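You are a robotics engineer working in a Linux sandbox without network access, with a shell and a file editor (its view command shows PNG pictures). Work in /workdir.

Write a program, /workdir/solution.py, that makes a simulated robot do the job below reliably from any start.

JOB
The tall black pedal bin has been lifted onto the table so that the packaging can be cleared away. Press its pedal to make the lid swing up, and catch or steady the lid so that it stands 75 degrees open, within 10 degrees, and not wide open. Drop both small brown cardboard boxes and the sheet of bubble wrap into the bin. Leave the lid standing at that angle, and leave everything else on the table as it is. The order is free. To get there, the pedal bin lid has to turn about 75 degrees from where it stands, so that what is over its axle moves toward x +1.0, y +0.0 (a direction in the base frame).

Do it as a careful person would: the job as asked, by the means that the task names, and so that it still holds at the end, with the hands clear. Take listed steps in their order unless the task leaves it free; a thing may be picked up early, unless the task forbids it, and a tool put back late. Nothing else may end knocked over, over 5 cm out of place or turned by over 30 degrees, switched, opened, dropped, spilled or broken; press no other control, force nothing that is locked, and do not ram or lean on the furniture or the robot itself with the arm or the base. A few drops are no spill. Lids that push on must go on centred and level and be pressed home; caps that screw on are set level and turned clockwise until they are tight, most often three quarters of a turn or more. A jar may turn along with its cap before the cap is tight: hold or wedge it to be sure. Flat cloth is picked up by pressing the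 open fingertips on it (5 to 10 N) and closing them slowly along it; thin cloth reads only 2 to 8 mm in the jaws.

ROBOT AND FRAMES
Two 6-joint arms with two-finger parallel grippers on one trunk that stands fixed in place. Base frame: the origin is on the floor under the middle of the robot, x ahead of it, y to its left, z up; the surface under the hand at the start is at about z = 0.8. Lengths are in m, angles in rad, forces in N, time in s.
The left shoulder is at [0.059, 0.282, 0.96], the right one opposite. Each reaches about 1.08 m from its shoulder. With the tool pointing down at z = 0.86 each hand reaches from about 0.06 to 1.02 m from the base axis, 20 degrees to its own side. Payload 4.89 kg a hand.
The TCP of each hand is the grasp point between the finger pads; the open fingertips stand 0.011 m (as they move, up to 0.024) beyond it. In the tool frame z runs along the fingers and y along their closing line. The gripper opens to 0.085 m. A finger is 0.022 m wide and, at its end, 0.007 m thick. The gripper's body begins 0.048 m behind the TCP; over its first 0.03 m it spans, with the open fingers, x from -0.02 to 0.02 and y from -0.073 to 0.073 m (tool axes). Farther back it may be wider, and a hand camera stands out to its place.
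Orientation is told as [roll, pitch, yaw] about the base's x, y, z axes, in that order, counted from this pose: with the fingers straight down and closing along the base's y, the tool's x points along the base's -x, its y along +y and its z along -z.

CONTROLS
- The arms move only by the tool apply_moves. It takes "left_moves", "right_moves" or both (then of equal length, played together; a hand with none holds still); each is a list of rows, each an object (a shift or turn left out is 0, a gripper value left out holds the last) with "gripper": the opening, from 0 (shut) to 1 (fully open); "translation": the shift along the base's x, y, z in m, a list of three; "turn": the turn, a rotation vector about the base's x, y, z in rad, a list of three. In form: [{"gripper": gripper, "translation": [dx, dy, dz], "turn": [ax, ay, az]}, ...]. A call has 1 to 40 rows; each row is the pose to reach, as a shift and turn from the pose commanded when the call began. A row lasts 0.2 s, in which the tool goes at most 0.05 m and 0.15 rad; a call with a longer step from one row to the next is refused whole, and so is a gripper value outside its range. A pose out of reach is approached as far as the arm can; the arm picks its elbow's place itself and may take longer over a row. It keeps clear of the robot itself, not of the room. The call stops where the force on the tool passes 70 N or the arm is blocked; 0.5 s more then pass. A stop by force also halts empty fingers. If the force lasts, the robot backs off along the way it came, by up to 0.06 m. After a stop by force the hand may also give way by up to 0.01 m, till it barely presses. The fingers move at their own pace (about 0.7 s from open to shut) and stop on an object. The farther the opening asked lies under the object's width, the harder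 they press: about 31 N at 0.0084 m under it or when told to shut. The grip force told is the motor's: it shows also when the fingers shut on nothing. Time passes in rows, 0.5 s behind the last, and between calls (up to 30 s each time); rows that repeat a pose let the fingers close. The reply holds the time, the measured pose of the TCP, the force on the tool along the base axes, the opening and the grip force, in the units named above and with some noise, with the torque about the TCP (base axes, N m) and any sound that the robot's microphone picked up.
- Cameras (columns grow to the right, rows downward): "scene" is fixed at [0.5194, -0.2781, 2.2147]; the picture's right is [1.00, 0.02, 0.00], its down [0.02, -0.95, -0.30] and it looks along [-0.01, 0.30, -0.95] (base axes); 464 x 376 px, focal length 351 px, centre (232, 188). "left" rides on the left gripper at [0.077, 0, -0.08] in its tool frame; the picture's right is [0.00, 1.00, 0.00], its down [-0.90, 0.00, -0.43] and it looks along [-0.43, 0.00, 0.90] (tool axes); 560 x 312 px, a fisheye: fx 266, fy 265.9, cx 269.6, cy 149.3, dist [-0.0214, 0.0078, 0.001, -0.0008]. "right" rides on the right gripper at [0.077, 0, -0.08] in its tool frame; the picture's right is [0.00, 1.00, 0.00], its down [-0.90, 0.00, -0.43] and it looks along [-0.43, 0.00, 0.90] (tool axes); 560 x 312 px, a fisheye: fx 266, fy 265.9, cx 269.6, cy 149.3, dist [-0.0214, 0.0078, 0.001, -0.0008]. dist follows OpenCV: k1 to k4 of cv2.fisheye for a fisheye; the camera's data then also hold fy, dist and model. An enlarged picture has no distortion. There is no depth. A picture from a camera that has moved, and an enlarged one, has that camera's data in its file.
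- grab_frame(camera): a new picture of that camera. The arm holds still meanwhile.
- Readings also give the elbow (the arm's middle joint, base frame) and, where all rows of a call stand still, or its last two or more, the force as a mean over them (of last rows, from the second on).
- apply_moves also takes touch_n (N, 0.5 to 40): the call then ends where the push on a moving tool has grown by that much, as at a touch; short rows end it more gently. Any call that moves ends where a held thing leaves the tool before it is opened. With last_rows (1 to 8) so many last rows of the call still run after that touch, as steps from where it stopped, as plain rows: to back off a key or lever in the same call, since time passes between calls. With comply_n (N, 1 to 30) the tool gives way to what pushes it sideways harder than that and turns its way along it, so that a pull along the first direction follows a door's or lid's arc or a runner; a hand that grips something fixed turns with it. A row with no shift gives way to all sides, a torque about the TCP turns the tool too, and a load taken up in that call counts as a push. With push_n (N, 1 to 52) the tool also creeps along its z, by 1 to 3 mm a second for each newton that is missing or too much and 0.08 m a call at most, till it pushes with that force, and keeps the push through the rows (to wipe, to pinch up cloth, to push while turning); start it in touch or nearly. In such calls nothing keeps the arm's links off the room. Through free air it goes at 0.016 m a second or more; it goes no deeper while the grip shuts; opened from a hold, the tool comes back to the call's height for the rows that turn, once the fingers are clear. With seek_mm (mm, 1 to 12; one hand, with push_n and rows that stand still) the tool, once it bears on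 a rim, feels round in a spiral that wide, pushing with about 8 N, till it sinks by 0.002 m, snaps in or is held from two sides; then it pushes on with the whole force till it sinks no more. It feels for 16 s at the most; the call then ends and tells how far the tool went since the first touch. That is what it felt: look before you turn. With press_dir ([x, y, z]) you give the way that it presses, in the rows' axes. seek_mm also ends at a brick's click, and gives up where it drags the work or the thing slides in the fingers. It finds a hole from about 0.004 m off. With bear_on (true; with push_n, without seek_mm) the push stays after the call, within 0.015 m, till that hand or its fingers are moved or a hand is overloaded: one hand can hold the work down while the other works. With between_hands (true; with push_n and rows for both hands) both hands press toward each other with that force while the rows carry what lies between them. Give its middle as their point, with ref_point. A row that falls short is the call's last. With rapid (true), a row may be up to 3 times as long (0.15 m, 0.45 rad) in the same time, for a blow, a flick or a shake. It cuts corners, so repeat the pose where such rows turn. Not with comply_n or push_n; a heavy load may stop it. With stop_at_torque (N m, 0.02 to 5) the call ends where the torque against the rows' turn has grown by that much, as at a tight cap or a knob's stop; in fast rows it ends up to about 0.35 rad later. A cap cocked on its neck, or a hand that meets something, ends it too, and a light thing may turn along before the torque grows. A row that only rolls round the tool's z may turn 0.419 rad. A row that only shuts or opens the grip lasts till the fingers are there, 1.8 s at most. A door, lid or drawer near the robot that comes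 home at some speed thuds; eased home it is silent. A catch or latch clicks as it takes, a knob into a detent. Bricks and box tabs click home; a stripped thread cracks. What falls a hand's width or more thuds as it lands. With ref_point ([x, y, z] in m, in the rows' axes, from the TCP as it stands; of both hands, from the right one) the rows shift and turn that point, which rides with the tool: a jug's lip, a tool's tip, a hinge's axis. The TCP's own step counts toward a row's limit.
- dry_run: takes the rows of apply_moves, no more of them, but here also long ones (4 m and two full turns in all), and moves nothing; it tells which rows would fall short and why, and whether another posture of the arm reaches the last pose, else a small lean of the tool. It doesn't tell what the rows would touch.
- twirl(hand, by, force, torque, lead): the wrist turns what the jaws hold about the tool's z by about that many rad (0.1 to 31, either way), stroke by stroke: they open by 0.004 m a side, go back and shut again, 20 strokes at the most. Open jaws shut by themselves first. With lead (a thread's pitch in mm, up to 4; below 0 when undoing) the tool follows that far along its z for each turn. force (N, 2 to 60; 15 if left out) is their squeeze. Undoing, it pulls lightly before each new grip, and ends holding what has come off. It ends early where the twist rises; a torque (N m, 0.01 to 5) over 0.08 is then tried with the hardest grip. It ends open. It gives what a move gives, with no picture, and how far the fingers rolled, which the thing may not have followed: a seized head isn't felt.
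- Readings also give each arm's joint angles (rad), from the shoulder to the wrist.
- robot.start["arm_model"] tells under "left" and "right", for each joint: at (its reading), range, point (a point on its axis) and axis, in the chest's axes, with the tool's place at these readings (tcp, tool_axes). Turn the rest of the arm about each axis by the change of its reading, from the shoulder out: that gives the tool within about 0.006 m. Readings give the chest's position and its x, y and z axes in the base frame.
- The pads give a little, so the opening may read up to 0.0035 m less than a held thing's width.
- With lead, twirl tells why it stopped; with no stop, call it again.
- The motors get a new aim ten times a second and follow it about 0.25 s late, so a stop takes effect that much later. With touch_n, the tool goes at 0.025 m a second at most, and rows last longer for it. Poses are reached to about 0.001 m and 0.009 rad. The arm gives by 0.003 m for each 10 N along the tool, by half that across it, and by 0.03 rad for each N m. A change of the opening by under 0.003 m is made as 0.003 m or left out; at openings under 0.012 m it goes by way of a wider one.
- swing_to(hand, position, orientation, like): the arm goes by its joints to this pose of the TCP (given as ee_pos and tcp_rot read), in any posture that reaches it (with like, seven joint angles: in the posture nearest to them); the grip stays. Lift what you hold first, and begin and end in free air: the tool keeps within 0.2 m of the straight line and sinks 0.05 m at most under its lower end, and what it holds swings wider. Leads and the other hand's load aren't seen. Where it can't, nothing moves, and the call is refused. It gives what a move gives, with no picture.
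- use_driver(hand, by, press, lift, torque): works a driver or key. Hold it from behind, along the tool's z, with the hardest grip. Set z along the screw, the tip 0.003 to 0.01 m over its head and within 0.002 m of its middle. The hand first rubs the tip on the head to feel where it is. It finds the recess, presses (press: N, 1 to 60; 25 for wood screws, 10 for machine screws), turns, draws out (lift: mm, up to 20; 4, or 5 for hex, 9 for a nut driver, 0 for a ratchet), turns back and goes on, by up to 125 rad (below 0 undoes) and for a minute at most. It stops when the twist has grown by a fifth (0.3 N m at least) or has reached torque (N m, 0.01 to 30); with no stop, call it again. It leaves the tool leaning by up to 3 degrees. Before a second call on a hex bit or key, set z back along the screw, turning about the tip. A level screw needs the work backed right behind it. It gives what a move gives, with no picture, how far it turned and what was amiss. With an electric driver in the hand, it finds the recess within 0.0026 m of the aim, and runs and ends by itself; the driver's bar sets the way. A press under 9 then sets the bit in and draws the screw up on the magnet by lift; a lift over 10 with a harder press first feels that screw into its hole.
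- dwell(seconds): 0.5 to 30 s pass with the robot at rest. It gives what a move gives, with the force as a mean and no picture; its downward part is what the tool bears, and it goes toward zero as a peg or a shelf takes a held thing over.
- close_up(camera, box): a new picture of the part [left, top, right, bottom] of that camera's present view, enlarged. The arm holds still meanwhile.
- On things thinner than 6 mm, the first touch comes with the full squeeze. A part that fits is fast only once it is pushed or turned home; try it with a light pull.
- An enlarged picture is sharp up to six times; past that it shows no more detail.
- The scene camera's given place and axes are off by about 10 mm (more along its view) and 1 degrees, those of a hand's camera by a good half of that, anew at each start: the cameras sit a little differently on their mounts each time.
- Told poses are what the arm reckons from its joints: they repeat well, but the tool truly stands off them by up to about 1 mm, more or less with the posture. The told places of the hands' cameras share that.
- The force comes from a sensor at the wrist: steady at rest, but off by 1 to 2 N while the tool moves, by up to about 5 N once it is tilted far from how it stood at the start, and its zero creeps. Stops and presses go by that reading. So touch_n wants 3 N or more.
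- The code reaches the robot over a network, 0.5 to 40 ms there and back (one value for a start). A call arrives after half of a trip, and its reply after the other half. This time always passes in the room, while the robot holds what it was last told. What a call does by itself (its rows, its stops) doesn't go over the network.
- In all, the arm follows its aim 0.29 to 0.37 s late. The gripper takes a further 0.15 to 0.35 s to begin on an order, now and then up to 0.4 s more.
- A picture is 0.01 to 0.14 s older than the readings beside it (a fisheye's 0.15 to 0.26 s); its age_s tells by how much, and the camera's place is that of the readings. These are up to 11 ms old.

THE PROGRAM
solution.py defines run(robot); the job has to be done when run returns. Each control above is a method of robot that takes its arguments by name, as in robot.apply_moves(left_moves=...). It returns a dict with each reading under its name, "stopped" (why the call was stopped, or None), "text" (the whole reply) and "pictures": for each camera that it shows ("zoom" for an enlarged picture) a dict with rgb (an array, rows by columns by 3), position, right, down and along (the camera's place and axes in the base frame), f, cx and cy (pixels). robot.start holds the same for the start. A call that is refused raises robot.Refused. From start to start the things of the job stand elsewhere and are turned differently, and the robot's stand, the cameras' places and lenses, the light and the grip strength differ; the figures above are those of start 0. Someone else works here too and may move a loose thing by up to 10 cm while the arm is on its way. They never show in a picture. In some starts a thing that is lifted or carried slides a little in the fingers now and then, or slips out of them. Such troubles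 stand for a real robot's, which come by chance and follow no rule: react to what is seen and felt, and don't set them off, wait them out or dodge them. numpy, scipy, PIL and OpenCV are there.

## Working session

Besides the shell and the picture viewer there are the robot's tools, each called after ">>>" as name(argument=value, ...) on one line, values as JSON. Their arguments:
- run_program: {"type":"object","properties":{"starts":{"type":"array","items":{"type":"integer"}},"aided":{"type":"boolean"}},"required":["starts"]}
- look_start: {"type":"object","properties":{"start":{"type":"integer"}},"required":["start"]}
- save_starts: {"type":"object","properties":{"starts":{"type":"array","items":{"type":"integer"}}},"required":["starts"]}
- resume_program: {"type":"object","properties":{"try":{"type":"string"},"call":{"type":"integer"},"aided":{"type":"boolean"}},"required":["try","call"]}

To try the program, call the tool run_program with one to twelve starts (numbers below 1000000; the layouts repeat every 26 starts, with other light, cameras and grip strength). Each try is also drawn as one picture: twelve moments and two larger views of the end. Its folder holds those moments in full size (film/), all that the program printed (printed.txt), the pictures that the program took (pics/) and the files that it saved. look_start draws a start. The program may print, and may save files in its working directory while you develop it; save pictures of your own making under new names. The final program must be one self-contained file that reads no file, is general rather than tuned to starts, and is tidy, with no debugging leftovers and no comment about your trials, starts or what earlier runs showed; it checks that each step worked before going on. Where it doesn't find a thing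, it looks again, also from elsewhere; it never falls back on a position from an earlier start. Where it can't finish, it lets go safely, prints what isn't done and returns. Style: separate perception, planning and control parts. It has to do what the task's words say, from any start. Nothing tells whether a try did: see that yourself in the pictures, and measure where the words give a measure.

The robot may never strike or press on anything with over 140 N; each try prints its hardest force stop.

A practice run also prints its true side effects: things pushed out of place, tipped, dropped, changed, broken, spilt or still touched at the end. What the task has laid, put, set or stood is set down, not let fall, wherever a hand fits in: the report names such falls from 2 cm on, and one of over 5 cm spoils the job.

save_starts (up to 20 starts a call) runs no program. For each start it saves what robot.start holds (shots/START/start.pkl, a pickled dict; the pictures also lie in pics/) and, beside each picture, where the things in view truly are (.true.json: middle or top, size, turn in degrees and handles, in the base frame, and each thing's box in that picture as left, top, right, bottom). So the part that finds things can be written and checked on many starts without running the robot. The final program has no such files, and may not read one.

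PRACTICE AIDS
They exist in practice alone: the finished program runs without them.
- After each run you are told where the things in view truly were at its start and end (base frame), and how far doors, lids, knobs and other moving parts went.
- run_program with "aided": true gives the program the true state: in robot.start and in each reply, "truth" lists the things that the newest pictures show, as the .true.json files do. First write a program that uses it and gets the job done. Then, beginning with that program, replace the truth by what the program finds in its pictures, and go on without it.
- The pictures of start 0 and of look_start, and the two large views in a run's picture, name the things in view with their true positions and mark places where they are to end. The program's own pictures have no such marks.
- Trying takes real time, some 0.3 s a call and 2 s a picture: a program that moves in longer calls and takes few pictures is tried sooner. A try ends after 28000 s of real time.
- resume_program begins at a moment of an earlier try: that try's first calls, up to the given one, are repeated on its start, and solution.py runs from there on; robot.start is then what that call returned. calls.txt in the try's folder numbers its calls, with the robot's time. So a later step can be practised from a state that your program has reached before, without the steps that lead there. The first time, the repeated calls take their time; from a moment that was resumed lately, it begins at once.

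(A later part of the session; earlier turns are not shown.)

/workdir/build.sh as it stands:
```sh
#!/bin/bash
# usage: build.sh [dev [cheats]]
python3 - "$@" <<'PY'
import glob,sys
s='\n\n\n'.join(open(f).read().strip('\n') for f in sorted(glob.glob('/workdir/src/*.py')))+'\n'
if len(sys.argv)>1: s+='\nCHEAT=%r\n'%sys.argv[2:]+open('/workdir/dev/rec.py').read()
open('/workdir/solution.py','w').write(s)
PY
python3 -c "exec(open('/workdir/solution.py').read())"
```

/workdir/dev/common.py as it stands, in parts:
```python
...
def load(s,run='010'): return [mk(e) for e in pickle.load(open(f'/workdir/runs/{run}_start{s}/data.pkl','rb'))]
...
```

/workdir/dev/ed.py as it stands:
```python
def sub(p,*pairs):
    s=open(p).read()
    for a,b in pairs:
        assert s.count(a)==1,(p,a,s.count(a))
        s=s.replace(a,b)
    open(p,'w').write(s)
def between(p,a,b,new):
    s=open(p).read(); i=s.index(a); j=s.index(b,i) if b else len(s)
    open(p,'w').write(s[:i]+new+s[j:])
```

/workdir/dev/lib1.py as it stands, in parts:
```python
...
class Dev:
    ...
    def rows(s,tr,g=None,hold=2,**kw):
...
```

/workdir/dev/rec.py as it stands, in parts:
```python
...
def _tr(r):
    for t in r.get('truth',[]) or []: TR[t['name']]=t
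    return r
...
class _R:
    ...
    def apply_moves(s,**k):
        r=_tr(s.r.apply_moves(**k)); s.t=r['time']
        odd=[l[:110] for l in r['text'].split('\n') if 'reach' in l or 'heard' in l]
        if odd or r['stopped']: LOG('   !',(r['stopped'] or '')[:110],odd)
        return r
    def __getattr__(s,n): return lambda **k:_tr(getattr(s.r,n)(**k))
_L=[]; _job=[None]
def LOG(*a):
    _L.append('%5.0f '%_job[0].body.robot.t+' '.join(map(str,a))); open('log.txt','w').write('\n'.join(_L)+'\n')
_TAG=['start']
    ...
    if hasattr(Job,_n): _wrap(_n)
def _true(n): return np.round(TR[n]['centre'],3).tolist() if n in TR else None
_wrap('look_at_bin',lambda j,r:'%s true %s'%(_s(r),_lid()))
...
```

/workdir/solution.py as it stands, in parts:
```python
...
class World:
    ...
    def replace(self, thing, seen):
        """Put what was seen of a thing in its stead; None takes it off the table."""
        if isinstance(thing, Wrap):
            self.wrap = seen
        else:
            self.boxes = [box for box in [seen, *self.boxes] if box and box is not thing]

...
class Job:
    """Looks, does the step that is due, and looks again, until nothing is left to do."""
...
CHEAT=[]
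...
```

```bash
cd /workdir && python3 - <<'EOF'
exec(open('/workdir/dev/ed.py').read())
s=open('dev/rec.py').read()
s=s.replace("""        r=_tr(s.r.apply_moves(**k)); s.t=r['time']
""","""        j=_job[0]; fake=False
        if j and j.load and _TAG[-1]=='travel' and 'drop' in _TAG and type(j.load[0]).__name__ in CHEAT and _SLIP.get(type(j.load[0]).__name__,0)<1:
            key=[n for n in k if n.endswith('_moves')][0]; rows=k[key]
            rng=np.random.default_rng(int(s.start['pictures']['scene']['rgb'].sum())+len(_SLIP))
            cut=max(1,int(rng.uniform(0.25,0.92)*len(rows))); _SLIP[type(j.load[0]).__name__]=1
            k[key]=[dict(r,gripper=0.6 if isinstance(j.load[0],Wrap) else 1.0) if i>=cut-2 else r for i,r in enumerate(rows[:cut+2])]; k[key]+=k[key][-1:]*2; fake=True
        r=_tr(s.r.apply_moves(**k)); s.t=r['time']
        if fake:
            LOG('FAKE SLIP',cut,len(rows),r[key[:-6]+'_ee_pos']); r=dict(r,stopped='fake slip')
""")
s=s.replace("_L=[]; _job=[None]","_L=[]; _job=[None]; _SLIP={}")
s=s.replace("def _true(n):","""def _travel(self,*a,f=Job.travel):
    _TAG.append('travel')
    try: return f(self,*a)
    finally: _TAG.pop()
Job.travel=_travel
def _true(n):""")
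open('dev/rec.py','w').write(s)
EOF
./build.sh dev Wrap Box && tail -5 solution.py | cut -c1-100; cat src/15_things.py src/05_const.py
```

```text
    t0=_time.process_time()
    try: _run(_R(robot))
    finally:
        j=_job[0]; LOG('end cpu %.0f'%(_time.process_time()-t0),'lid',_lid())
        pickle.dump(REC,open('data.pkl','wb')); pickle.dump(dict(mounts=j.eyes.mounts,colours=j.eyes
def rectangle(near, far, half_width):
    return np.array([[near, -half_width], [far, -half_width], [far, half_width], [near, half_width]])


def circle(radius, count=36):
    turn = np.linspace(0, 2 * np.pi, count, endpoint=False)
    return radius * np.column_stack([np.cos(turn), np.sin(turn)])


def rings(profile):
    """Points on level circles about the z axis, for (radius, height) pairs."""
    return np.array([(x, y, z) for radius, z in profile for x, y in circle(radius, 48)])


DOME = rings(LID_PROFILE)
SHUT_LID, OPEN_RIM = DOME + HINGE_Z * UP, rings([(BIN_RADIUS, RIM_Z - 0.002)])


@dataclass(eq=False)
class Placed:
    """Something that stands at (x, y) and faces along yaw."""
    x: float
    y: float
    yaw: float

    @property
    def front(self):
        return heading(self.yaw)

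    def at(self, level, z):
        """Base-frame points for (ahead, left) places in the thing's own frame, at the height z."""
        return np.array([self.x, self.y, z]) + np.asarray(level) @ np.array([self.front, heading(self.yaw + np.pi / 2)])

    def middle(self, z=TABLE_Z):
        return np.array([self.x, self.y, z])

    def distance_to(self, other):
        return np.hypot(self.x - other.x, self.y - other.y)


class Packaging(Placed):
    """GAP: the range of the jaws that hold it. LEEWAY: how far off a grasp may be. IN_HAND: spheres in the tool frame."""

    def lies_at(self, seen):
        return seen is not None and self.distance_to(seen) < self.LEEWAY


class Box(Packaging):
    name = "box"
    GAP, LEEWAY = (0.05, 0.08), 0.007
    IN_HAND = [(0, 0, 0.01, 0.052), (0, 0, 0.024, 0.048)]

    def corners(self):
        square = rectangle(-BOX_SIDE / 2, BOX_SIDE / 2, BOX_SIDE / 2)
        return np.vstack([self.at(square, TABLE_Z), self.at(square, TABLE_Z + BOX_SIDE)])


@dataclass(eq=False)
class Wrap(Packaging):
    """yaw runs along the sheet's length."""
    outline: np.ndarray

    name = "bubble wrap"
    GAP, LEEWAY = (0.002, 0.04), 0.03
    IN_HAND = [(x, 0, 0.01, 0.03) for x in (-0.04, 0.04)] + [(x, y, 0.06, 0.035) for x in (-0.035, 0.035) for y in (-0.015, 0.015)]

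    def corners(self):
        return self.outline


class Bin(Placed):
    """yaw points from the middle to the pedal; the hinge is on the other side."""

    def lid_frame(self, angle):
        """The hinge, and as columns the lid's axes: toward its tab, along the hinge, out of its top."""
        left = heading(self.yaw + np.pi / 2)
        return self.at([-BIN_RADIUS, 0], HINGE_Z), rotation(-angle * left) @ np.column_stack([self.front, left, UP])

    def on_lid(self, angle, local):
        hinge, axes = self.lid_frame(angle)
        return hinge + np.asarray(local) @ axes.T

    def swung(self, point, angle):
        """A point carried round the hinge as the lid opens by this much."""
        hinge, axes = self.lid_frame(0.0)
        return self.on_lid(angle, (point - hinge) @ axes)

    def lid_points(self, angle):
        tab = np.column_stack([rectangle(0.12, TAB_REACH, TAB_HALF_WIDTH), np.full(4, 0.002)])
        return self.on_lid(angle, np.vstack([DOME, tab]) + [BIN_RADIUS, 0, 0])

    def body_points(self):
        return np.vstack([self.at(circle(BIN_RADIUS), TABLE_Z), self.at(circle(BIN_RADIUS), HINGE_Z)])

    def pedal_points(self, margin=0.0):
        plate = rectangle(PEDAL_NEAR, PEDAL_FAR + margin, PEDAL_HALF_WIDTH + margin)
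        return np.vstack([self.at(plate, PEDAL_Z), self.at(plate, PEDAL_Z - 0.012)])
# ======================================================================
# What is known of the things of the job (m, rad)
# ======================================================================

TABLE_Z = 0.8
TABLE_LOW, TABLE_HIGH = (0.16, -0.85), (1.2, 0.85)        # the stretch of table that is searched
HANDS = ("right", "left")
JAW_SPAN = 0.085
CAMERA_IN_TOOL = np.array([0.077, 0.0, -0.08])
CAMERA_PITCH = 0.445                                       # it looks this far in toward the fingers

BIN_RADIUS, BIN_INNER_RADIUS = 0.125, 0.115
RIM_Z = TABLE_Z + 0.34
HINGE_Z = TABLE_Z + 0.349
# The lid's dome as (radius, height) pairs.
LID_PROFILE = ((0.124, -0.003), (0.124, 0.006), (0.115, 0.016), (0.095, 0.026), (0.06, 0.034), (0.02, 0.037))
TAB_REACH, TAB_HALF_WIDTH = 0.145, 0.037
PEDAL_NEAR, PEDAL_FAR, PEDAL_HALF_WIDTH = 0.128, 0.173, 0.046
PEDAL_Z = TABLE_Z + 0.045
PEDAL_TRAVEL = 0.029
PEDAL_SPOT = 0.157                                         # where to press, from the bin's middle

# The pedal alone leaves the lid short of where the hinge's friction holds it. That hold is surest near
# the lid's balance, so the lid is set in the upper part of the 65 to 85 degrees that the job allows.
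LID_BY_PEDAL = np.radians(68.2)
LID_STANDS = np.radians(74)
LID_GOAL, LID_LEEWAY = np.radians(81), np.radians(2.3)
LID_WIDEST = np.radians(94)

BOX_COUNT = 2
BOX_SIDE = 0.067
BOX_GRIP_DEPTH = 0.023                                     # any deeper, and the fingers' links meet its top
BOX_SQUEEZE = 8.0                                          # N; its walls give at about three times this
WRAP_AREA = 0.02
WRAP_Z = TABLE_Z + 0.006
```

>>> run_program(starts=[1,4,9,15,20,22], aided=true)

```text
start 1: the program ran to its end; ended at 426 s after 185 calls; force stops 0; side effects: none; picture: runs/023_start1/film.png
truly, at the start (base frame, m): pedal middle [0.58, 0.22, 0.839], turned to -0.0 degrees (shut 0.0, open 6.0); pedal bin lid middle [0.729, 0.22, 1.163], turned to -0.0 degrees (shut 0.0, open 94.0); tamper box middle [0.766, -0.246, 0.834], turned 35.0 degrees; pedal bin middle [0.73, 0.22, 0.972], turned -90.0 degrees; bubble wrap middle [0.694, -0.019, 0.803], its own corners [[0.645, 0.078, 0.809], [0.647, -0.117, 0.809], [0.753, -0.12, 0.803], [0.745, 0.079, 0.803]], 100% lying open; basket box middle [0.338, -0.266, 0.832], turned 150.0 degrees; basket box lid middle [0.336, -0.27, 0.864], turned to -0.0 degrees (shut 0.0, open 150.0); brew lever middle [0.647, 0.62, 1.048], turned to -0.0 degrees (shut 0.0, open 62.0); tamper cap middle [0.61, -0.43, 0.858], turned -90.0 degrees; espresso cup middle [0.575, 0.41, 0.828], turned 180.0 degrees; coffee tamper middle [0.61, -0.43, 0.831], turned -90.0 degrees; tamper box lid middle [0.764, -0.242, 0.868], turned to -0.0 degrees (shut 0.0, open 150.0)
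truly, at the end (base frame, m): pedal middle [0.58, 0.22, 0.839], turned to -0.0 degrees (shut 0.0, open 6.0); pedal bin lid middle [0.847, 0.22, 1.276], turned to 80.0 degrees (shut 0.0, open 94.0); tamper box middle [0.756, 0.215, 0.858], turned 39.0 degrees; pedal bin middle [0.73, 0.22, 0.972], turned -90.0 degrees; bubble wrap middle [0.714, 0.227, 0.902], its own corners [[0.624, 0.26, 0.913], [0.727, 0.128, 0.899], [0.818, 0.183, 0.894], [0.693, 0.329, 0.894]], 95% lying open; basket box middle [0.67, 0.258, 0.858], turned -88.0 degrees; milk pitcher middle [0.43, 0.618, 0.847], turned -90.0 degrees; brew lever middle [0.647, 0.62, 1.048], turned to -0.0 degrees (shut 0.0, open 62.0)
truly, parts that move: pedal turns from 0 (shut) to 6 (open) degrees: -0 at the start, -0 to 6.5 on the way, -0 at the end; pedal bin lid turns from 0 (shut) to 94 (open) degrees: -0 at the start, -0 to 80 on the way, 80 at the end; basket box lid turns from 0 (shut) to 150 (open) degrees: -0 at the start, -0 to 0.1 on the way, 0 at the end; brew lever turns from 0 (shut) to 62 (open) degrees: -0 at the start, -0 to -0 on the way, -0 at the end; tamper box lid turns from 0 (shut) to 150 (open) degrees: -0 at the start, -0 to -0 on the way, -0 at the end; steam wand turns from 0 (shut) to 55 (open) degrees: -0 at the start, -0 to -0 on the way, -0 at the end; steam knob turns from 0 (shut) to 120 (open) degrees: 0 at the start, 0 to 0 on the way, 0 at the end; piston rod slides from 0 (shut) to 36 (open) mm: -0 at the start, -0 to -0 on the way, -0 at the end
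Looking again, as fake slip.
Looking again, as the box slipped out of the fingers.
Looking again, as fake slip.
Looking again, as the bubble wrap slipped out of the fingers.
Not done: 1 box not seen into the bin.
The lid stands at 80.9 degrees.

start 4: the program ran to its end; ended at 636 s after 300 calls; force stops 17, the hardest at 70 N; side effects: spilled 3 ml or g; something was spilt; picture: runs/023_start4/film.png
truly, at the start (base frame, m): pedal middle [0.732, 0.196, 0.839], turned to -0.0 degrees (shut 0.0, open 6.0); pedal bin lid middle [0.723, 0.345, 1.163], turned to -0.0 degrees (shut 0.0, open 94.0); tamper box middle [0.885, 0.038, 0.834], turned 15.0 degrees; pedal bin middle [0.723, 0.346, 0.972], turned 4.0 degrees; bubble wrap middle [0.644, 0.081, 0.803], its own corners [[0.595, 0.178, 0.809], [0.597, -0.017, 0.809], [0.703, -0.02, 0.803], [0.695, 0.179, 0.803]], 100% lying open; basket box middle [0.623, -0.103, 0.832], turned -144.0 degrees; tamper cap middle [0.56, -0.33, 0.858], turned -90.0 degrees; coffee tamper middle [0.56, -0.33, 0.831], turned -90.0 degrees; basket box lid middle [0.626, -0.107, 0.864], turned to -0.0 degrees (shut 0.0, open 150.0); tamping mat middle [0.56, -0.33, 0.803], turned -86.0 degrees
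truly, at the end (base frame, m): pedal middle [0.732, 0.196, 0.839], turned to -0.0 degrees (shut 0.0, open 6.0); pedal bin lid middle [0.716, 0.465, 1.276], turned to 80.8 degrees (shut 0.0, open 94.0); tamper box middle [0.664, 0.362, 0.857], turned 96.0 degrees; pedal bin middle [0.723, 0.346, 0.972], turned 4.0 degrees; bubble wrap middle [0.683, 0.331, 0.872], its own corners [[0.62, 0.385, 0.927], [0.647, 0.258, 0.831], [0.753, 0.264, 0.827], [0.714, 0.417, 0.914]], 75% lying open; basket box middle [0.749, 0.081, 0.882], turned 156.0 degrees; tamper cap middle [0.56, -0.33, 0.858], turned -90.0 degrees; espresso cup middle [0.525, 0.51, 0.828], turned 180.0 degrees; brew lever middle [0.597, 0.72, 1.048], turned to -0.0 degrees (shut 0.0, open 62.0)
truly, parts that move: pedal turns from 0 (shut) to 6 (open) degrees: -0 at the start, -0 to 6.5 on the way, -0 at the end; pedal bin lid turns from 0 (shut) to 94 (open) degrees: -0 at the start, -0 to 80.9 on the way, 80.8 at the end; basket box lid turns from 0 (shut) to 150 (open) degrees: -0 at the start, -0 to 0.1 on the way, -0 at the end; brew lever turns from 0 (shut) to 62 (open) degrees: -0 at the start, -0 to -0 on the way, -0 at the end; tamper box lid turns from 0 (shut) to 150 (open) degrees: -0 at the start, -0 to -0 on the way, 0 at the end; steam wand turns from 0 (shut) to 55 (open) degrees: -0 at the start, -0 to -0 on the way, -0 at the end; steam knob turns from 0 (shut) to 120 (open) degrees: 0 at the start, 0 to 0 on the way, 0 at the end; piston rod slides from 0 (shut) to 36 (open) mm: -0 at the start, -0 to -0 on the way, -0 at the end
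70 N (the readings are from after the stop); the commanded pose is now the measured one.
Looking again, as stopped in row 16 (left hand): the force on the tool passed its limit at 70 N (the readings are from after the stop); the commanded pose is now the measured one.
Looking again, as stopped in row 16 (left hand): the force on the tool passed its limit at 70 N (the readings are from after the stop); the commanded pose is now the measured one.
Looking again, as stopped in row 16 (left hand): the force on the tool passed its limit at 70 N (the readings are from after the stop); the commanded pose is now the measured one.
Looking again, as stopped in row 16 (left hand): the force on the tool passed its limit at 70 N (the readings are from after the stop); the commanded pose is now the measured one.
Looking again, as stopped in row 16 (left hand): the force on the tool passed its limit at 70 N (the readings are from after the stop); the commanded pose is now the measured one.
Looking again, as stopped in row 16 (left hand): the force on the tool passed its limit at 70 N (the readings are from after the stop); the commanded pose is now the measured one.
Looking again, as stopped in row 16 (left hand): the force on the tool passed its limit at 70 N (the readings are from after the stop); the commanded pose is now the measured one.
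Looking again, as stopped in row 16 (left hand): the force on the tool passed its limit at 70 N (the readings are from after the stop); the commanded pose is now the measured one.
Looking again, as stopped in row 16 (left hand): the force on the tool passed its limit at 70 N (the readings are from after the stop); the commanded pose is now the measured one.
Looking again, as stopped in row 16 (left hand): the force on the tool passed its limit at 70 N (the readings are from after the stop); the commanded pose is now the measured one.
Looking again, as stopped in row 16 (left hand): the force on the tool passed its limit at 70 N (the readings are from after the stop); the commanded pose is now the measured one.
Looking again, as stopped in row 16 (left hand): the force on the tool passed its limit at 70 N (the readings are from after the stop); the commanded pose is now the measured one.
Looking again, as stopped in row 16 (left hand): the force on the tool passed its limit at 70 N (the readings are from after the stop); the commanded pose is now the measured one.
Not done: 1 box not seen into the bin.
The lid stands at 81.5 degrees.

start 9: the program ran to its end; ended at 243 s after 189 calls; force stops 0; side effects: none; picture: runs/023_start9/film.png
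truly, at the start (base frame, m): pedal middle [0.782, 0.317, 0.839], turned to -0.0 degrees (shut 0.0, open 6.0); pedal bin lid middle [0.633, 0.318, 1.163], turned to -0.0 degrees (shut 0.0, open 94.0); tamper box middle [0.662, -0.098, 0.834], turned -159.0 degrees; pedal bin middle [0.632, 0.318, 0.972], turned 90.0 degrees; bubble wrap middle [0.644, 0.081, 0.803], its own corners [[0.595, 0.178, 0.809], [0.597, -0.017, 0.809], [0.703, -0.02, 0.803], [0.695, 0.179, 0.803]], 100% lying open; basket box middle [0.451, 0.051, 0.832], turned 44.0 degrees; tamper cap middle [0.56, -0.33, 0.858], turned -90.0 degrees; coffee tamper middle [0.56, -0.33, 0.831], turned -90.0 degrees; tamper box lid middle [0.664, -0.102, 0.868], turned to -0.0 degrees (shut 0.0, open 150.0); tamping mat middle [0.56, -0.33, 0.803], turned -86.0 degrees
truly, at the end (base frame, m): pedal middle [0.782, 0.317, 0.839], turned to -0.0 degrees (shut 0.0, open 6.0); pedal bin lid middle [0.515, 0.319, 1.276], turned to 79.9 degrees (shut 0.0, open 94.0); tamper box middle [0.776, 0.212, 0.834], turned -130.0 degrees; pedal bin middle [0.632, 0.318, 0.972], turned 90.0 degrees; bubble wrap middle [0.644, 0.081, 0.803], its own corners [[0.595, 0.178, 0.809], [0.597, -0.017, 0.809], [0.703, -0.02, 0.803], [0.695, 0.179, 0.803]], 100% lying open; basket box middle [0.451, 0.051, 0.832], turned 44.0 degrees; tamper cap middle [0.56, -0.33, 0.858], turned -90.0 degrees; espresso cup middle [0.525, 0.51, 0.828], turned 180.0 degrees; brew lever middle [0.597, 0.72, 1.048], turned to -0.0 degrees (shut 0.0, open 62.0)
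truly, parts that move: pedal turns from 0 (shut) to 6 (open) degrees: -0 at the start, -0 to 6.5 on the way, -0 at the end; pedal bin lid turns from 0 (shut) to 94 (open) degrees: -0 at the start, -0 to 80.1 on the way, 79.9 at the end; tamper box lid turns from 0 (shut) to 150 (open) degrees: -0 at the start, -0 to -0 on the way, -0 at the end; basket box lid turns from 0 (shut) to 150 (open) degrees: -0 at the start, -0 to -0 on the way, -0 at the end; brew lever turns from 0 (shut) to 62 (open) degrees: -0 at the start, -0 to -0 on the way, -0 at the end; steam wand turns from 0 (shut) to 55 (open) degrees: -0 at the start, -0 to -0 on the way, -0 at the end
Looking again, as fake slip.
Looking again, as the box slipped out of the fingers.
Looking again, as no free pose was found.
Looking again, as no free pose was found.
Looking again, as no free pose was found.
Looking again, as no free pose was found.
Looking again, as no free pose was found.
Looking again, as no free pose was found.
Looking again, as no free pose was found.
Looking again, as no free pose was found.
Looking again, as no free pose was found.
Looking again, as no free pose was found.
Looking again, as no free pose was found.
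Looking again, as no free pose was found.
Looking again, as no free pose was found.
Looking again, as no free pose was found.
Looking again, as no free pose was found.
Looking again, as no free pose was found.
Looking again, as no free pose was found.
Looking again, as no free pose was found.
Looking again, as no free pose was found.
Looking again, as no free pose was found.
Looking again, as no free pose was found.
Looking again, as no free pose was found.
Looking again, as no free pose was found.
Looking again, as no free pose was found.
Looking again, as no free pose was found.
Looking again, as no free pose was found.
Not done: 2 box not seen into the bin.
Not done: 1 bubble wrap not seen into the bin.
The lid stands at 80.5 degrees.

start 15: the program ran to its end; ended at 666 s after 281 calls; force stops 0; side effects: none; picture: runs/023_start15/film.png
truly, at the start (base frame, m): pedal middle [0.58, 0.17, 0.839], turned to -0.0 degrees (shut 0.0, open 6.0); pedal bin lid middle [0.729, 0.17, 1.163], turned to -0.0 degrees (shut 0.0, open 94.0); tamper box middle [0.77, -0.311, 0.834], turned -26.0 degrees; pedal bin middle [0.73, 0.17, 0.972], turned -90.0 degrees; bubble wrap middle [0.694, -0.069, 0.803], its own corners [[0.645, 0.028, 0.809], [0.647, -0.167, 0.809], [0.753, -0.17, 0.803], [0.745, 0.029, 0.803]], 100% lying open; basket box middle [0.399, -0.116, 0.832], turned -31.0 degrees; brew lever middle [0.647, 0.57, 1.048], turned to -0.0 degrees (shut 0.0, open 62.0); espresso cup middle [0.575, 0.36, 0.828], turned 180.0 degrees; basket box lid middle [0.401, -0.112, 0.864], turned to -0.0 degrees (shut 0.0, open 150.0); tamper cap middle [0.61, -0.48, 0.858], turned -90.0 degrees; espresso cup middle [0.59, 0.45, 0.828], turned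 110.0 degrees; tamper box lid middle [0.772, -0.307, 0.868], turned to -0.0 degrees (shut 0.0, open 150.0)
truly, at the end (base frame, m): pedal middle [0.58, 0.17, 0.839], turned to -0.0 degrees (shut 0.0, open 6.0); pedal bin lid middle [0.848, 0.17, 1.276], turned to 80.5 degrees (shut 0.0, open 94.0); tamper box middle [0.76, 0.109, 0.858], turned -43.0 degrees; pedal bin middle [0.73, 0.17, 0.972], turned -90.0 degrees; bubble wrap middle [0.694, -0.071, 0.803], its own corners [[0.647, 0.027, 0.806], [0.645, -0.168, 0.809], [0.751, -0.173, 0.803], [0.747, 0.026, 0.803]], 100% lying open; basket box middle [0.692, -0.017, 0.839], turned 180.0 degrees; milk pitcher middle [0.43, 0.568, 0.847], turned -90.0 degrees; brew lever middle [0.647, 0.57, 1.048], turned to -0.0 degrees (shut 0.0, open 62.0)
truly, parts that move: pedal turns from 0 (shut) to 6 (open) degrees: -0 at the start, -0 to 6.5 on the way, -0 at the end; pedal bin lid turns from 0 (shut) to 94 (open) degrees: -0 at the start, -0 to 80.5 on the way, 80.5 at the end; brew lever turns from 0 (shut) to 62 (open) degrees: -0 at the start, -0 to -0 on the way, -0 at the end; basket box lid turns from 0 (shut) to 150 (open) degrees: -0 at the start, -0 to 1.1 on the way, 0.1 at the end; tamper box lid turns from 0 (shut) to 150 (open) degrees: -0 at the start, -0 to 0.1 on the way, 0.1 at the end; steam wand turns from 0 (shut) to 55 (open) degrees: -0 at the start, -0 to -0 on the way, -0 at the end; steam knob turns from 0 (shut) to 120 (open) degrees: 0 at the start, 0 to 0 on the way, 0 at the end; piston rod slides from 0 (shut) to 36 (open) mm: -0 at the start, -0 to -0 on the way, -0 at the end
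Looking again, as stopped in row 7 (left hand): the held thing left the tool; the commanded pose is now the measured one.
Looking again, as the box slipped out of the fingers.
Looking again, as the box is not where it was.
Looking again, as the box is not where it was.
Looking again, as the box is not where it was.
Looking again, as the box is not where it was.
Looking again, as the box is not where it was.
Looking again, as the box is not where it was.
Looking again, as the box is not where it was.
Looking again, as the box is not where it was.
Looking again, as the box is not where it was.
Looking again, as the box is not where it was.
Looking again, as the box is not where it was.
Looking again, as the box is not where it was.
Looking again, as the box is not where it was.
Looking again, as the box is not where it was.
Looking again, as the box is not where it was.
Looking again, as the box is not where it was.
Looking again, as the box is not where it was.
Looking again, as the box is not where it was.
Looking again, as the box is not where it was.
Looking again, as the box is not where it was.
Looking again, as the box is not where it was.
Looking again, as fake slip.
Looking again, as the box slipped out of the fingers.
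Looking again, as the box is not where it was.
Not done: 1 box not seen into the bin.
Not done: 1 bubble wrap not seen into the bin.
The lid stands at 81.1 degrees.

start 20: the program ran to its end; ended at 562 s after 232 calls; force stops 0; side effects: spilled 10 ml or g; something was spilt; picture: runs/023_start20/film.png
truly, at the start (base frame, m): pedal middle [0.58, 0.27, 0.839], turned to -0.0 degrees (shut 0.0, open 6.0); pedal bin lid middle [0.729, 0.27, 1.163], turned to -0.0 degrees (shut 0.0, open 94.0); tamper box middle [0.767, -0.314, 0.834], turned -111.0 degrees; pedal bin middle [0.73, 0.27, 0.972], turned -90.0 degrees; bubble wrap middle [0.694, 0.031, 0.803], its own corners [[0.645, 0.128, 0.809], [0.647, -0.067, 0.809], [0.753, -0.07, 0.803], [0.745, 0.129, 0.803]], 100% lying open; basket box middle [0.432, -0.295, 0.832], turned 50.0 degrees; basket box lid middle [0.429, -0.292, 0.864], turned to -0.0 degrees (shut 0.0, open 150.0); tamper cap middle [0.61, -0.38, 0.858], turned -90.0 degrees; coffee tamper middle [0.61, -0.38, 0.831], turned -90.0 degrees; espresso cup middle [0.575, 0.46, 0.828], turned 180.0 degrees; tamper box lid middle [0.771, -0.316, 0.868], turned to -0.0 degrees (shut 0.0, open 150.0); tamping mat middle [0.61, -0.38, 0.803], turned -86.0 degrees; brew lever middle [0.647, 0.67, 1.048], turned to -0.0 degrees (shut 0.0, open 62.0)
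truly, at the end (base frame, m): pedal middle [0.58, 0.27, 0.839], turned to -0.0 degrees (shut 0.0, open 6.0); pedal bin lid middle [0.849, 0.27, 1.276], turned to 80.7 degrees (shut 0.0, open 94.0); tamper box middle [0.673, 0.266, 0.858], turned -25.0 degrees; pedal bin middle [0.73, 0.27, 0.972], turned -90.0 degrees; bubble wrap middle [0.693, 0.254, 0.9], its own corners [[0.62, 0.294, 0.937], [0.688, 0.162, 0.873], [0.784, 0.194, 0.907], [0.689, 0.357, 0.902]], 88% lying open; basket box middle [0.77, 0.216, 0.858], turned 0.0 degrees; milk pitcher middle [0.43, 0.668, 0.847], turned -90.0 degrees
truly, parts that move: pedal turns from 0 (shut) to 6 (open) degrees: -0 at the start, -0 to 6.5 on the way, -0 at the end; pedal bin lid turns from 0 (shut) to 94 (open) degrees: -0 at the start, -0 to 80.7 on the way, 80.7 at the end; basket box lid turns from 0 (shut) to 150 (open) degrees: -0 at the start, -0 to 3.2 on the way, -0 at the end; tamper box lid turns from 0 (shut) to 150 (open) degrees: -0 at the start, -0 to 2.7 on the way, 2.7 at the end; brew lever turns from 0 (shut) to 62 (open) degrees: -0 at the start, -0 to -0 on the way, -0 at the end; steam wand turns from 0 (shut) to 55 (open) degrees: -0 at the start, -0 to -0 on the way, -0 at the end; kitchen scale tare button slides from 0 (shut) to 2 (open) mm: -0 at the start, -0 to -0 on the way, -0 at the end; steam knob turns from 0 (shut) to 120 (open) degrees: 0 at the start, 0 to 0 on the way, 0 at the end
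Looking again, as fake slip.
Looking again, as the box slipped out of the fingers.
Looking again, as fake slip.
Looking again, as the bubble wrap slipped out of the fingers.
Looking again, as the fingers met something on their way to the bubble wrap.
Looking again, as the fingers met something on their way to the bubble wrap.
Looking again, as the bubble wrap doesn't stay in place.
Looking again, as the fingers met something on their way to the bubble wrap.
Looking again, as the fingers met something on their way to the bubble wrap.
Looking again, as the fingers met something on their way to the bubble wrap.
The lid stands at 81.1 degrees.

start 22: the program ran to its end; ended at 273 s after 200 calls; force stops 0; side effects: none; picture: runs/023_start22/film.png
truly, at the start (base frame, m): pedal middle [0.581, 0.227, 0.839], turned to -0.0 degrees (shut 0.0, open 6.0); pedal bin lid middle [0.727, 0.198, 1.163], turned to -0.0 degrees (shut 0.0, open 94.0); tamper box middle [0.712, -0.378, 0.834], turned 36.0 degrees; pedal bin middle [0.728, 0.198, 0.972], turned -101.0 degrees; bubble wrap middle [0.644, -0.069, 0.803], its own corners [[0.595, 0.028, 0.809], [0.597, -0.167, 0.809], [0.703, -0.17, 0.803], [0.695, 0.029, 0.803]], 100% lying open; basket box middle [0.362, -0.279, 0.832], turned 132.0 degrees; brew lever middle [0.597, 0.57, 1.048], turned to -0.0 degrees (shut 0.0, open 62.0); basket box lid middle [0.359, -0.282, 0.864], turned to -0.0 degrees (shut 0.0, open 150.0); espresso cup middle [0.525, 0.36, 0.828], turned 180.0 degrees; tamper box lid middle [0.709, -0.375, 0.868], turned to -0.0 degrees (shut 0.0, open 150.0); tamper cap middle [0.56, -0.48, 0.858], turned -90.0 degrees; piston rod middle [0.782, 0.57, 1.072], slid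 to -0.0 (shut 0.0, open 0.036); espresso cup middle [0.54, 0.45, 0.828], turned 110.0 degrees; coffee tamper middle [0.56, -0.48, 0.831], turned -90.0 degrees
truly, at the end (base frame, m): pedal middle [0.581, 0.227, 0.839], turned to -0.0 degrees (shut 0.0, open 6.0); pedal bin lid middle [0.845, 0.175, 1.276], turned to 81.1 degrees (shut 0.0, open 94.0); tamper box middle [0.843, 0.073, 0.835], turned -70.0 degrees; pedal bin middle [0.728, 0.198, 0.972], turned -101.0 degrees; bubble wrap middle [0.644, -0.069, 0.803], its own corners [[0.595, 0.028, 0.809], [0.597, -0.167, 0.809], [0.703, -0.17, 0.803], [0.695, 0.029, 0.803]], 100% lying open; basket box middle [0.754, 0.214, 0.856], turned 138.0 degrees; brew lever middle [0.597, 0.57, 1.048], turned to -0.0 degrees (shut 0.0, open 62.0); milk pitcher middle [0.38, 0.568, 0.847], turned -90.0 degrees; tamper cap middle [0.56, -0.48, 0.858], turned -90.0 degrees; espresso cup middle [0.525, 0.36, 0.828], turned 180.0 degrees; espresso cup middle [0.54, 0.45, 0.828], turned 110.0 degrees
truly, parts that move: pedal turns from 0 (shut) to 6 (open) degrees: -0 at the start, -0 to 6.5 on the way, -0 at the end; pedal bin lid turns from 0 (shut) to 94 (open) degrees: -0 at the start, -0 to 81.1 on the way, 81.1 at the end; brew lever turns from 0 (shut) to 62 (open) degrees: -0 at the start, -0 to -0 on the way, -0 at the end; basket box lid turns from 0 (shut) to 150 (open) degrees: -0 at the start, -0 to 0.1 on the way, -0 at the end; tamper box lid turns from 0 (shut) to 150 (open) degrees: -0 at the start, -0 to 0.2 on the way, -0 at the end; piston rod slides from 0 (shut) to 36 (open) mm: -0 at the start, -0 to -0 on the way, -0 at the end; steam wand turns from 0 (shut) to 55 (open) degrees: -0 at the start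, -0 to -0 on the way, -0 at the end; steam knob turns from 0 (shut) to 120 (open) degrees: 0 at the start, 0 to 0 on the way, 0 at the end
Looking again, as fake slip.
Looking again, as the box slipped out of the fingers.
Looking again, as no free pose was found.
Looking again, as no free pose was found.
Looking again, as no free pose was found.
Looking again, as no free pose was found.
Looking again, as no free pose was found.
Looking again, as no free pose was found.
Looking again, as no free pose was found.
Looking again, as no free pose was found.
Looking again, as no free pose was found.
Looking again, as no free pose was found.
Looking again, as no free pose was found.
Looking again, as no free pose was found.
Looking again, as no free pose was found.
Looking again, as no free pose was found.
Looking again, as no free pose was found.
Looking again, as no free pose was found.
Looking again, as no free pose was found.
Looking again, as no free pose was found.
Looking again, as no free pose was found.
Looking again, as no free pose was found.
Looking again, as no free pose was found.
Looking again, as no free pose was found.
Looking again, as no free pose was found.
Looking again, as no free pose was found.
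Not done: 1 box not seen into the bin.
Not done: 1 bubble wrap not seen into the bin.
The lid stands at 81.1 degrees.
```

```bash
cd /workdir && for s in 4 20; do echo == $s; sed -n '14,62p' runs/023_start$s/log.txt | cut -c1-200 | grep -v look_at_bin; done
```

```text
== 4
  115 find_things Box(0.624 -0.102 37) Box(0.887 0.040 15) Wrap(0.646 0.081 87) true [[0.885, 0.038, 0.834], [0.623, -0.103, 0.832], [0.644, 0.081, 0.803]]
  115 take Box(0.624 -0.102 37)
  125 look_at Box(0.624 -0.101 37)
  125 working left tilt0 az-53 at[0.624, -0.101, 0.844] c0.0
  133 look_at Box(0.624 -0.101 36)
  133 close_on Box(0.624 -0.101 37) left tilt0 az-53 at[0.624, -0.101, 0.844] c0.0
  140    squeeze 0.0673 12.0
  144 drop
  144 working left tilt30 az2 at[0.712, 0.342, 1.159] c0.6 
  150 FAKE SLIP 12 28 [0.7147, 0.1405, 1.2083]
  150    ! fake slip ['heard: thud']
  150 TROUBLE fake slip
  150 drop
  150 TROUBLE the box slipped out of the fingers
  154 find_things Box(0.887 0.040 15) Wrap(0.654 0.083 90) true [[0.885, 0.038, 0.834], [0.752, 0.081, 0.891], [0.644, 0.081, 0.803]]
  154 take Box(0.887 0.040 15)
  165 look_at Box(0.887 0.040 15)
  165 working right tilt13 az15 at[0.891, 0.041, 0.848] c0.8
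  172 look_at Box(0.888 0.040 15)
  172 close_on Box(0.887 0.040 15) right tilt13 az15 at[0.891, 0.041, 0.848] c0.8
  180    squeeze 0.0655 8.8
  184 drop
  184 working right tilt60 az50 at[0.714, 0.33, 1.201] c1.1 
  197    !  ['heard: thud']
  207 find_things Wrap(0.649 0.081 87) true [[0.664, 0.362, 0.857], [0.749, 0.081, 0.883], [0.644, 0.081, 0.803]]
  207 take Wrap(0.649 0.081 87)
  217 look_at Wrap(0.643 0.083 88)
  217 working left tilt8 az-1 at[0.632, 0.081, 0.828] c1.2
  225 look_at Wrap(0.644 0.085 90)
  225 close_on Wrap(0.643 0.083 88) left tilt8 az-1 at[0.632, 0.081, 0.828] c1.2
  231    ! stopped in row 7 (left hand): the force on the tool changed by as much as was asked; the commanded pose now li []
  236    pinch 0.0087 30.1
  242 drop
  242 working left tilt26 az8 at[0.7, 0.339, 1.121] c0.7 
  246 FAKE SLIP 7 22 [0.6471, 0.1419, 1.205]
  246    ! fake slip []
  246 TROUBLE fake slip
  246 drop
  246 TROUBLE the bubble wrap slipped out of the fingers
  252 find_things Wrap(0.645 0.124 -87) true [[0.664, 0.362, 0.857], [0.749, 0.081, 0.882], [0.641, 0.119, 0.815]]
  252 take Wrap(0.645 0.124 -87)
  261 look_at Wrap(0.655 0.129 90)
  261 working left tilt10 az-1 at[0.638, 0.13, 0.828] c1.7
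== 20
  107 find_things Box(0.433 -0.297 50) Box(0.769 -0.315 70) Wrap(0.692 0.031 87) true [[0.767, -0.314, 0.834], [0.432, -0.295, 0.832], [0.694, 0.031, 0.803]]
  107 take Box(0.433 -0.297 50)
  115 look_at Box(0.433 -0.295 50)
  115 working right tilt0 az50 at[0.433, -0.295, 0.844] c0.0
  123 look_at Box(0.432 -0.295 50)
  123 close_on Box(0.433 -0.295 50) right tilt0 az50 at[0.433, -0.295, 0.844] c0.0
  130    squeeze 0.0668 16.8
  135 drop
  135 working right tilt47 az50 at[0.716, 0.263, 1.18] c0.9 
  140 FAKE SLIP 15 32 [0.6825, -0.0282, 1.1944]
  140    ! fake slip ['heard: thud']
  140 TROUBLE fake slip
  140 drop
  140 TROUBLE the box slipped out of the fingers
  145 find_things Box(0.769 -0.315 71) Box(0.780 -0.102 23) Wrap(0.693 0.032 88) true [[0.767, -0.314, 0.834], [0.775, -0.103, 0.834], [0.695, 0.032, 0.803]]
  145 take Box(0.769 -0.315 71)
  155 look_at Box(0.767 -0.313 69)
  155 working right tilt9 az-111 at[0.766, -0.316, 0.846] c1.3
  162 look_at Box(0.768 -0.311 69)
  162 close_on Box(0.767 -0.313 69) right tilt9 az-111 at[0.766, -0.316, 0.846] c1.3
  170    squeeze 0.0648 10.2
  174 drop
  174 working right tilt46 az48 at[0.715, 0.262, 1.182] c0.8 
  189    !  ['heard: thud']
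  197 find_things Box(0.781 -0.102 22) Wrap(0.693 0.032 88) true [[0.673, 0.266, 0.858], [0.775, -0.103, 0.834], [0.695, 0.032, 0.803]]
  197 take Box(0.781 -0.102 22)
  207 look_at Box(0.779 -0.100 22)
  207 working right tilt1 az112 at[0.779, -0.1, 0.844] c0.5
  214 look_at Box(0.779 -0.100 22)
  214 close_on Box(0.779 -0.100 22) right tilt1 az112 at[0.779, -0.1, 0.844] c0.5
  221    squeeze 0.066 13.0
  226 drop
  226 working right tilt46 az48 at[0.715, 0.262, 1.177] c0.8 
  240    !  ['heard: thud']
  249 find_things Wrap(0.693 0.032 88) true [[0.673, 0.266, 0.858], [0.77, 0.216, 0.858], [0.695, 0.032, 0.803]]
  249 take Wrap(0.693 0.032 88)
  259 look_at Wrap(0.693 0.033 90)
  259 working right tilt5 az-0 at[0.678, 0.033, 0.828] c0.6
  268 look_at Wrap(0.691 0.031 86)
  268 close_on Wrap(0.693 0.033 90) right tilt5 az-0 at[0.678, 0.033, 0.828] c0.6
  274    ! stopped in row 7 (right hand): the force on the tool changed by as much as was asked; the commanded pose now l []
  281    pinch 0.0084 41.8
  286 drop
```

View /workdir/runs/023_start4/film.png

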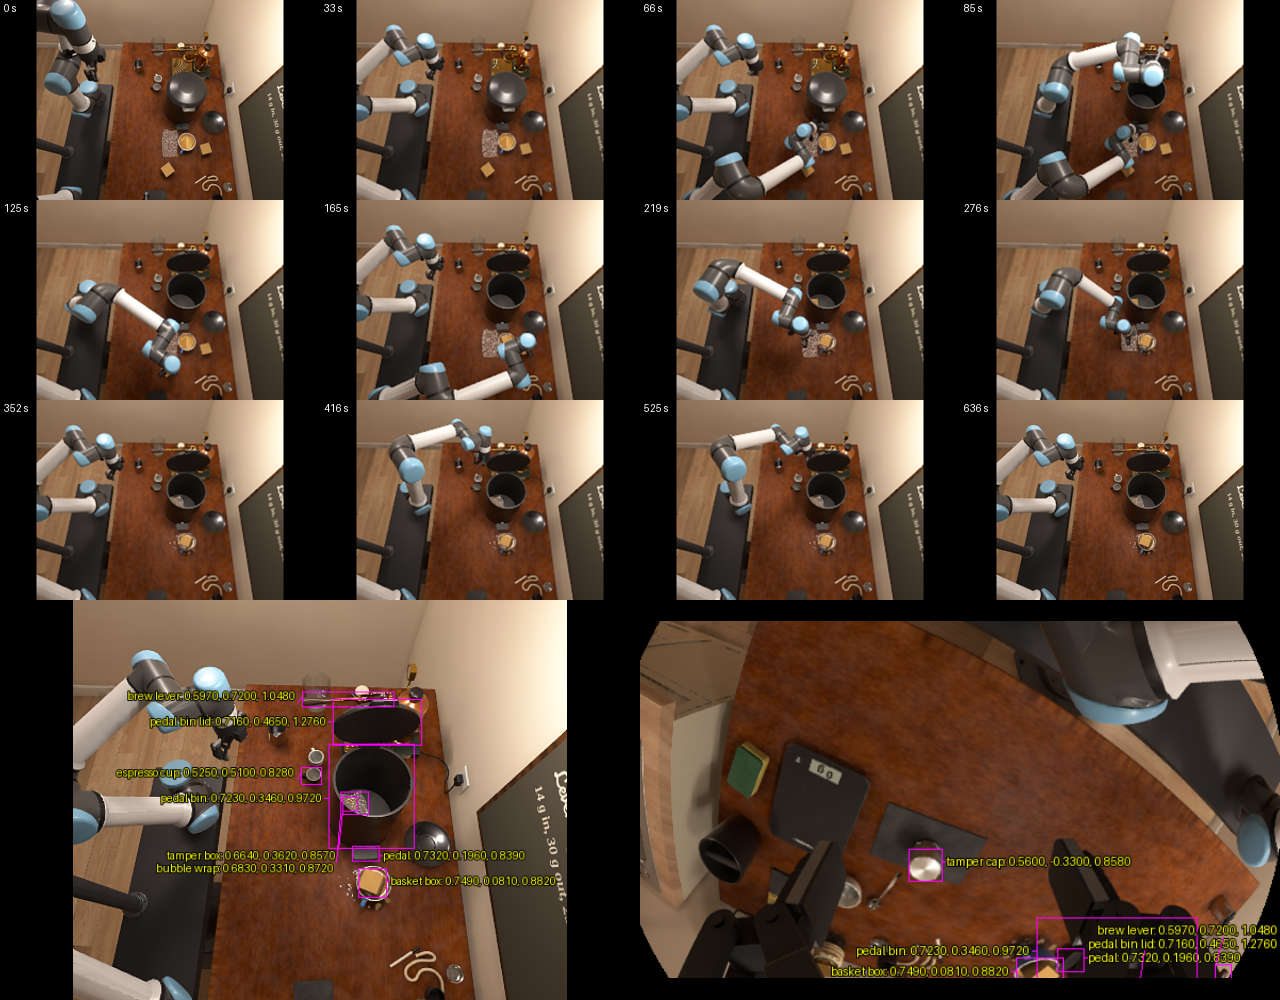

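```bash
cd /workdir && sed -n '62,85p' runs/023_start4/log.txt | cut -c1-170; sed -n '195,232p' runs/023_start4/calls.txt | cut -c1-150; echo; sed -n '62,120p' runs/023_start20/log.txt | cut -c1-170 | grep -v look_at_bin
```

```text
  261 working left tilt10 az-1 at[0.638, 0.13, 0.828] c1.7
  270 look_at Wrap(0.670 0.130 90)
  270 close_on Wrap(0.655 0.129 90) left tilt10 az-1 at[0.638, 0.13, 0.828] c1.7
  276    ! stopped in row 7 (left hand): the force on the tool changed by as much as was asked; the commanded pose now li []
  282    pinch 0.0087 29.7
  287 drop
  287 working left tilt26 az8 at[0.701, 0.339, 1.121] c0.7 
  293 look_at_bin 81.3 true 80.8
  313 look_at_bin 81.5 true 80.8
  313 find_things None true [[0.664, 0.362, 0.857], [0.749, 0.081, 0.882], [0.683, 0.331, 0.872]]
  313 search
  347 find_things None true [[0.664, 0.362, 0.857], [0.749, 0.081, 0.882], [0.683, 0.331, 0.872]]
  347 look_at_bin 81.5 true 80.8
  347 find_things None true [[0.664, 0.362, 0.857], [0.749, 0.081, 0.882], [0.683, 0.331, 0.872]]
  347 search
  428 find_things Box(0.692 0.666 88) None true [[0.664, 0.362, 0.857], [0.749, 0.081, 0.882], [0.683, 0.331, 0.872]]
  428 look_at_bin 81.5 true 80.8
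  428 find_things Box(0.692 0.666 88) None true [[0.664, 0.362, 0.857], [0.749, 0.081, 0.882], [0.683, 0.331, 0.872]]
  428 take Box(0.692 0.666 88)
  440    ! stopped in row 16 (left hand): the force on the tool passed its limit at 70 N (the readings are from after the []
  440 TROUBLE stopped in row 16 (left hand): the force on the tool passed its limit at 70 N (the readings are from after the stop); the commanded pose is now the measured
  445 look_at_bin 81.5 true 80.8
  445 find_things Box(0.692 0.666 88) None true [[0.664, 0.362, 0.857], [0.749, 0.081, 0.882], [0.683, 0.331, 0.872]]
  445 take Box(0.692 0.666 88)
195 457.0 s apply_moves
196 457.0 s close_up
197 457.2 s close_up
198 457.2 s close_up
199 457.3 s close_up
200 457.3 s close_up
201 464.6 s apply_moves
202 468.7 s apply_moves
203 468.8 s close_up
204 469.0 s close_up
205 469.0 s close_up
206 469.0 s close_up
207 469.1 s close_up
208 476.8 s apply_moves
209 480.8 s apply_moves
210 480.9 s close_up
211 481.1 s close_up
212 481.1 s close_up
213 481.2 s close_up
214 481.2 s close_up
215 488.7 s apply_moves
216 492.8 s apply_moves
217 492.8 s close_up
218 493.1 s close_up
219 493.1 s close_up
220 493.1 s close_up
221 493.2 s close_up
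222 500.9 s apply_moves
223 505.0 s apply_moves
224 505.0 s close_up
225 505.2 s close_up
226 505.2 s close_up
227 505.2 s close_up
228 505.3 s close_up
229 512.9 s apply_moves
230 517.0 s apply_moves
231 517.0 s close_up
232 517.3 s close_up

  286 drop
  286 working right tilt44 az49 at[0.701, 0.246, 1.141] c1.5 
  290 FAKE SLIP 8 23 [0.6959, 0.0511, 1.2306]
  290    ! fake slip []
  290 TROUBLE fake slip
  290 drop
  290 TROUBLE the bubble wrap slipped out of the fingers
  297 find_things Wrap(0.793 0.084 -70) true [[0.673, 0.266, 0.858], [0.77, 0.216, 0.858], [0.775, 0.083, 0.858]]
  297 take Wrap(0.793 0.084 -70)
  307 look_at Wrap(0.802 0.081 15)
  307 working right tilt6 az87 at[0.781, 0.08, 0.828] c3.4
  316 look_at Wrap(0.785 0.096 12)
  316 close_on Wrap(0.802 0.081 15) right tilt6 az87 at[0.781, 0.08, 0.828] c3.4
  317    ! stopped in row 5 (right hand): the force on the tool changed by as much as was asked; the commanded pose now l []
  320 TROUBLE the fingers met something on their way to the bubble wrap
  326 find_things Wrap(0.792 0.083 -71) true [[0.673, 0.266, 0.858], [0.77, 0.216, 0.858], [0.775, 0.083, 0.858]]
  326 take Wrap(0.792 0.083 -71)
  334 look_at Wrap(0.798 0.080 -74)
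  334 working right tilt7 az45 at[0.81, 0.086, 0.828] c4.1
  342 look_at Wrap(0.818 0.075 15)
  342 close_on Wrap(0.798 0.080 -74) right tilt7 az45 at[0.81, 0.086, 0.828] c4.1
  346    ! stopped in row 15 (right hand): the force on the tool changed by as much as was asked; the commanded pose now  []
  349 TROUBLE the fingers met something on their way to the bubble wrap
  355 find_things Wrap(0.792 0.082 -56) true [[0.673, 0.266, 0.858], [0.77, 0.216, 0.858], [0.773, 0.077, 0.858]]
  355 take Wrap(0.792 0.082 -56)
  363 look_at Wrap(0.817 0.088 -50)
  363 working right tilt11 az55 at[0.84, 0.094, 0.828] c2.8
  377 look_at Wrap(0.771 0.029 48)
  379 look_at Wrap(0.753 0.048 -77)
  379 working right tilt2 az8 at[0.741, 0.042, 0.828] c0.5
  392 look_at Wrap(0.839 0.062 7)
  394 look_at Wrap(0.813 0.086 -51)
  394 working right tilt11 az55 at[0.839, 0.096, 0.828] c3.1
  407 look_at Wrap(0.772 0.031 50)
  410 TROUBLE the bubble wrap doesn't stay in place
  417 find_things Wrap(0.792 0.081 -56) true [[0.673, 0.266, 0.858], [0.77, 0.216, 0.858], [0.773, 0.077, 0.858]]
  417 take Wrap(0.792 0.081 -56)
  426 look_at Wrap(0.817 0.088 -51)
  426 working right tilt11 az46 at[0.841, 0.089, 0.828] c2.8
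  434 look_at Wrap(0.805 0.069 19)
  434 close_on Wrap(0.817 0.088 -51) right tilt11 az46 at[0.841, 0.089, 0.828] c2.8
  436    ! stopped in row 6 (right hand): the force on the tool changed by as much as was asked; the commanded pose now l []
  439 TROUBLE the fingers met something on their way to the bubble wrap
  445 find_things Wrap(0.792 0.081 -56) true [[0.673, 0.266, 0.858], [0.77, 0.216, 0.858], [0.773, 0.077, 0.858]]
  445 take Wrap(0.792 0.081 -56)
  453 look_at Wrap(0.817 0.088 -51)
  453 working right tilt7 az57 at[0.828, 0.061, 0.828] c5.0
  462 look_at Wrap(0.798 0.094 21)
  462 close_on Wrap(0.817 0.088 -51) right tilt7 az57 at[0.828, 0.061, 0.828] c5.0
  464    ! stopped in row 5 (right hand): the force on the tool changed by as much as was asked; the commanded pose now l []
  466 TROUBLE the fingers met something on their way to the bubble wrap
  472 find_things Wrap(0.795 0.080 -56) true [[0.673, 0.266, 0.858], [0.77, 0.216, 0.858], [0.775, 0.077, 0.858]]
  472 take Wrap(0.795 0.080 -56)
```

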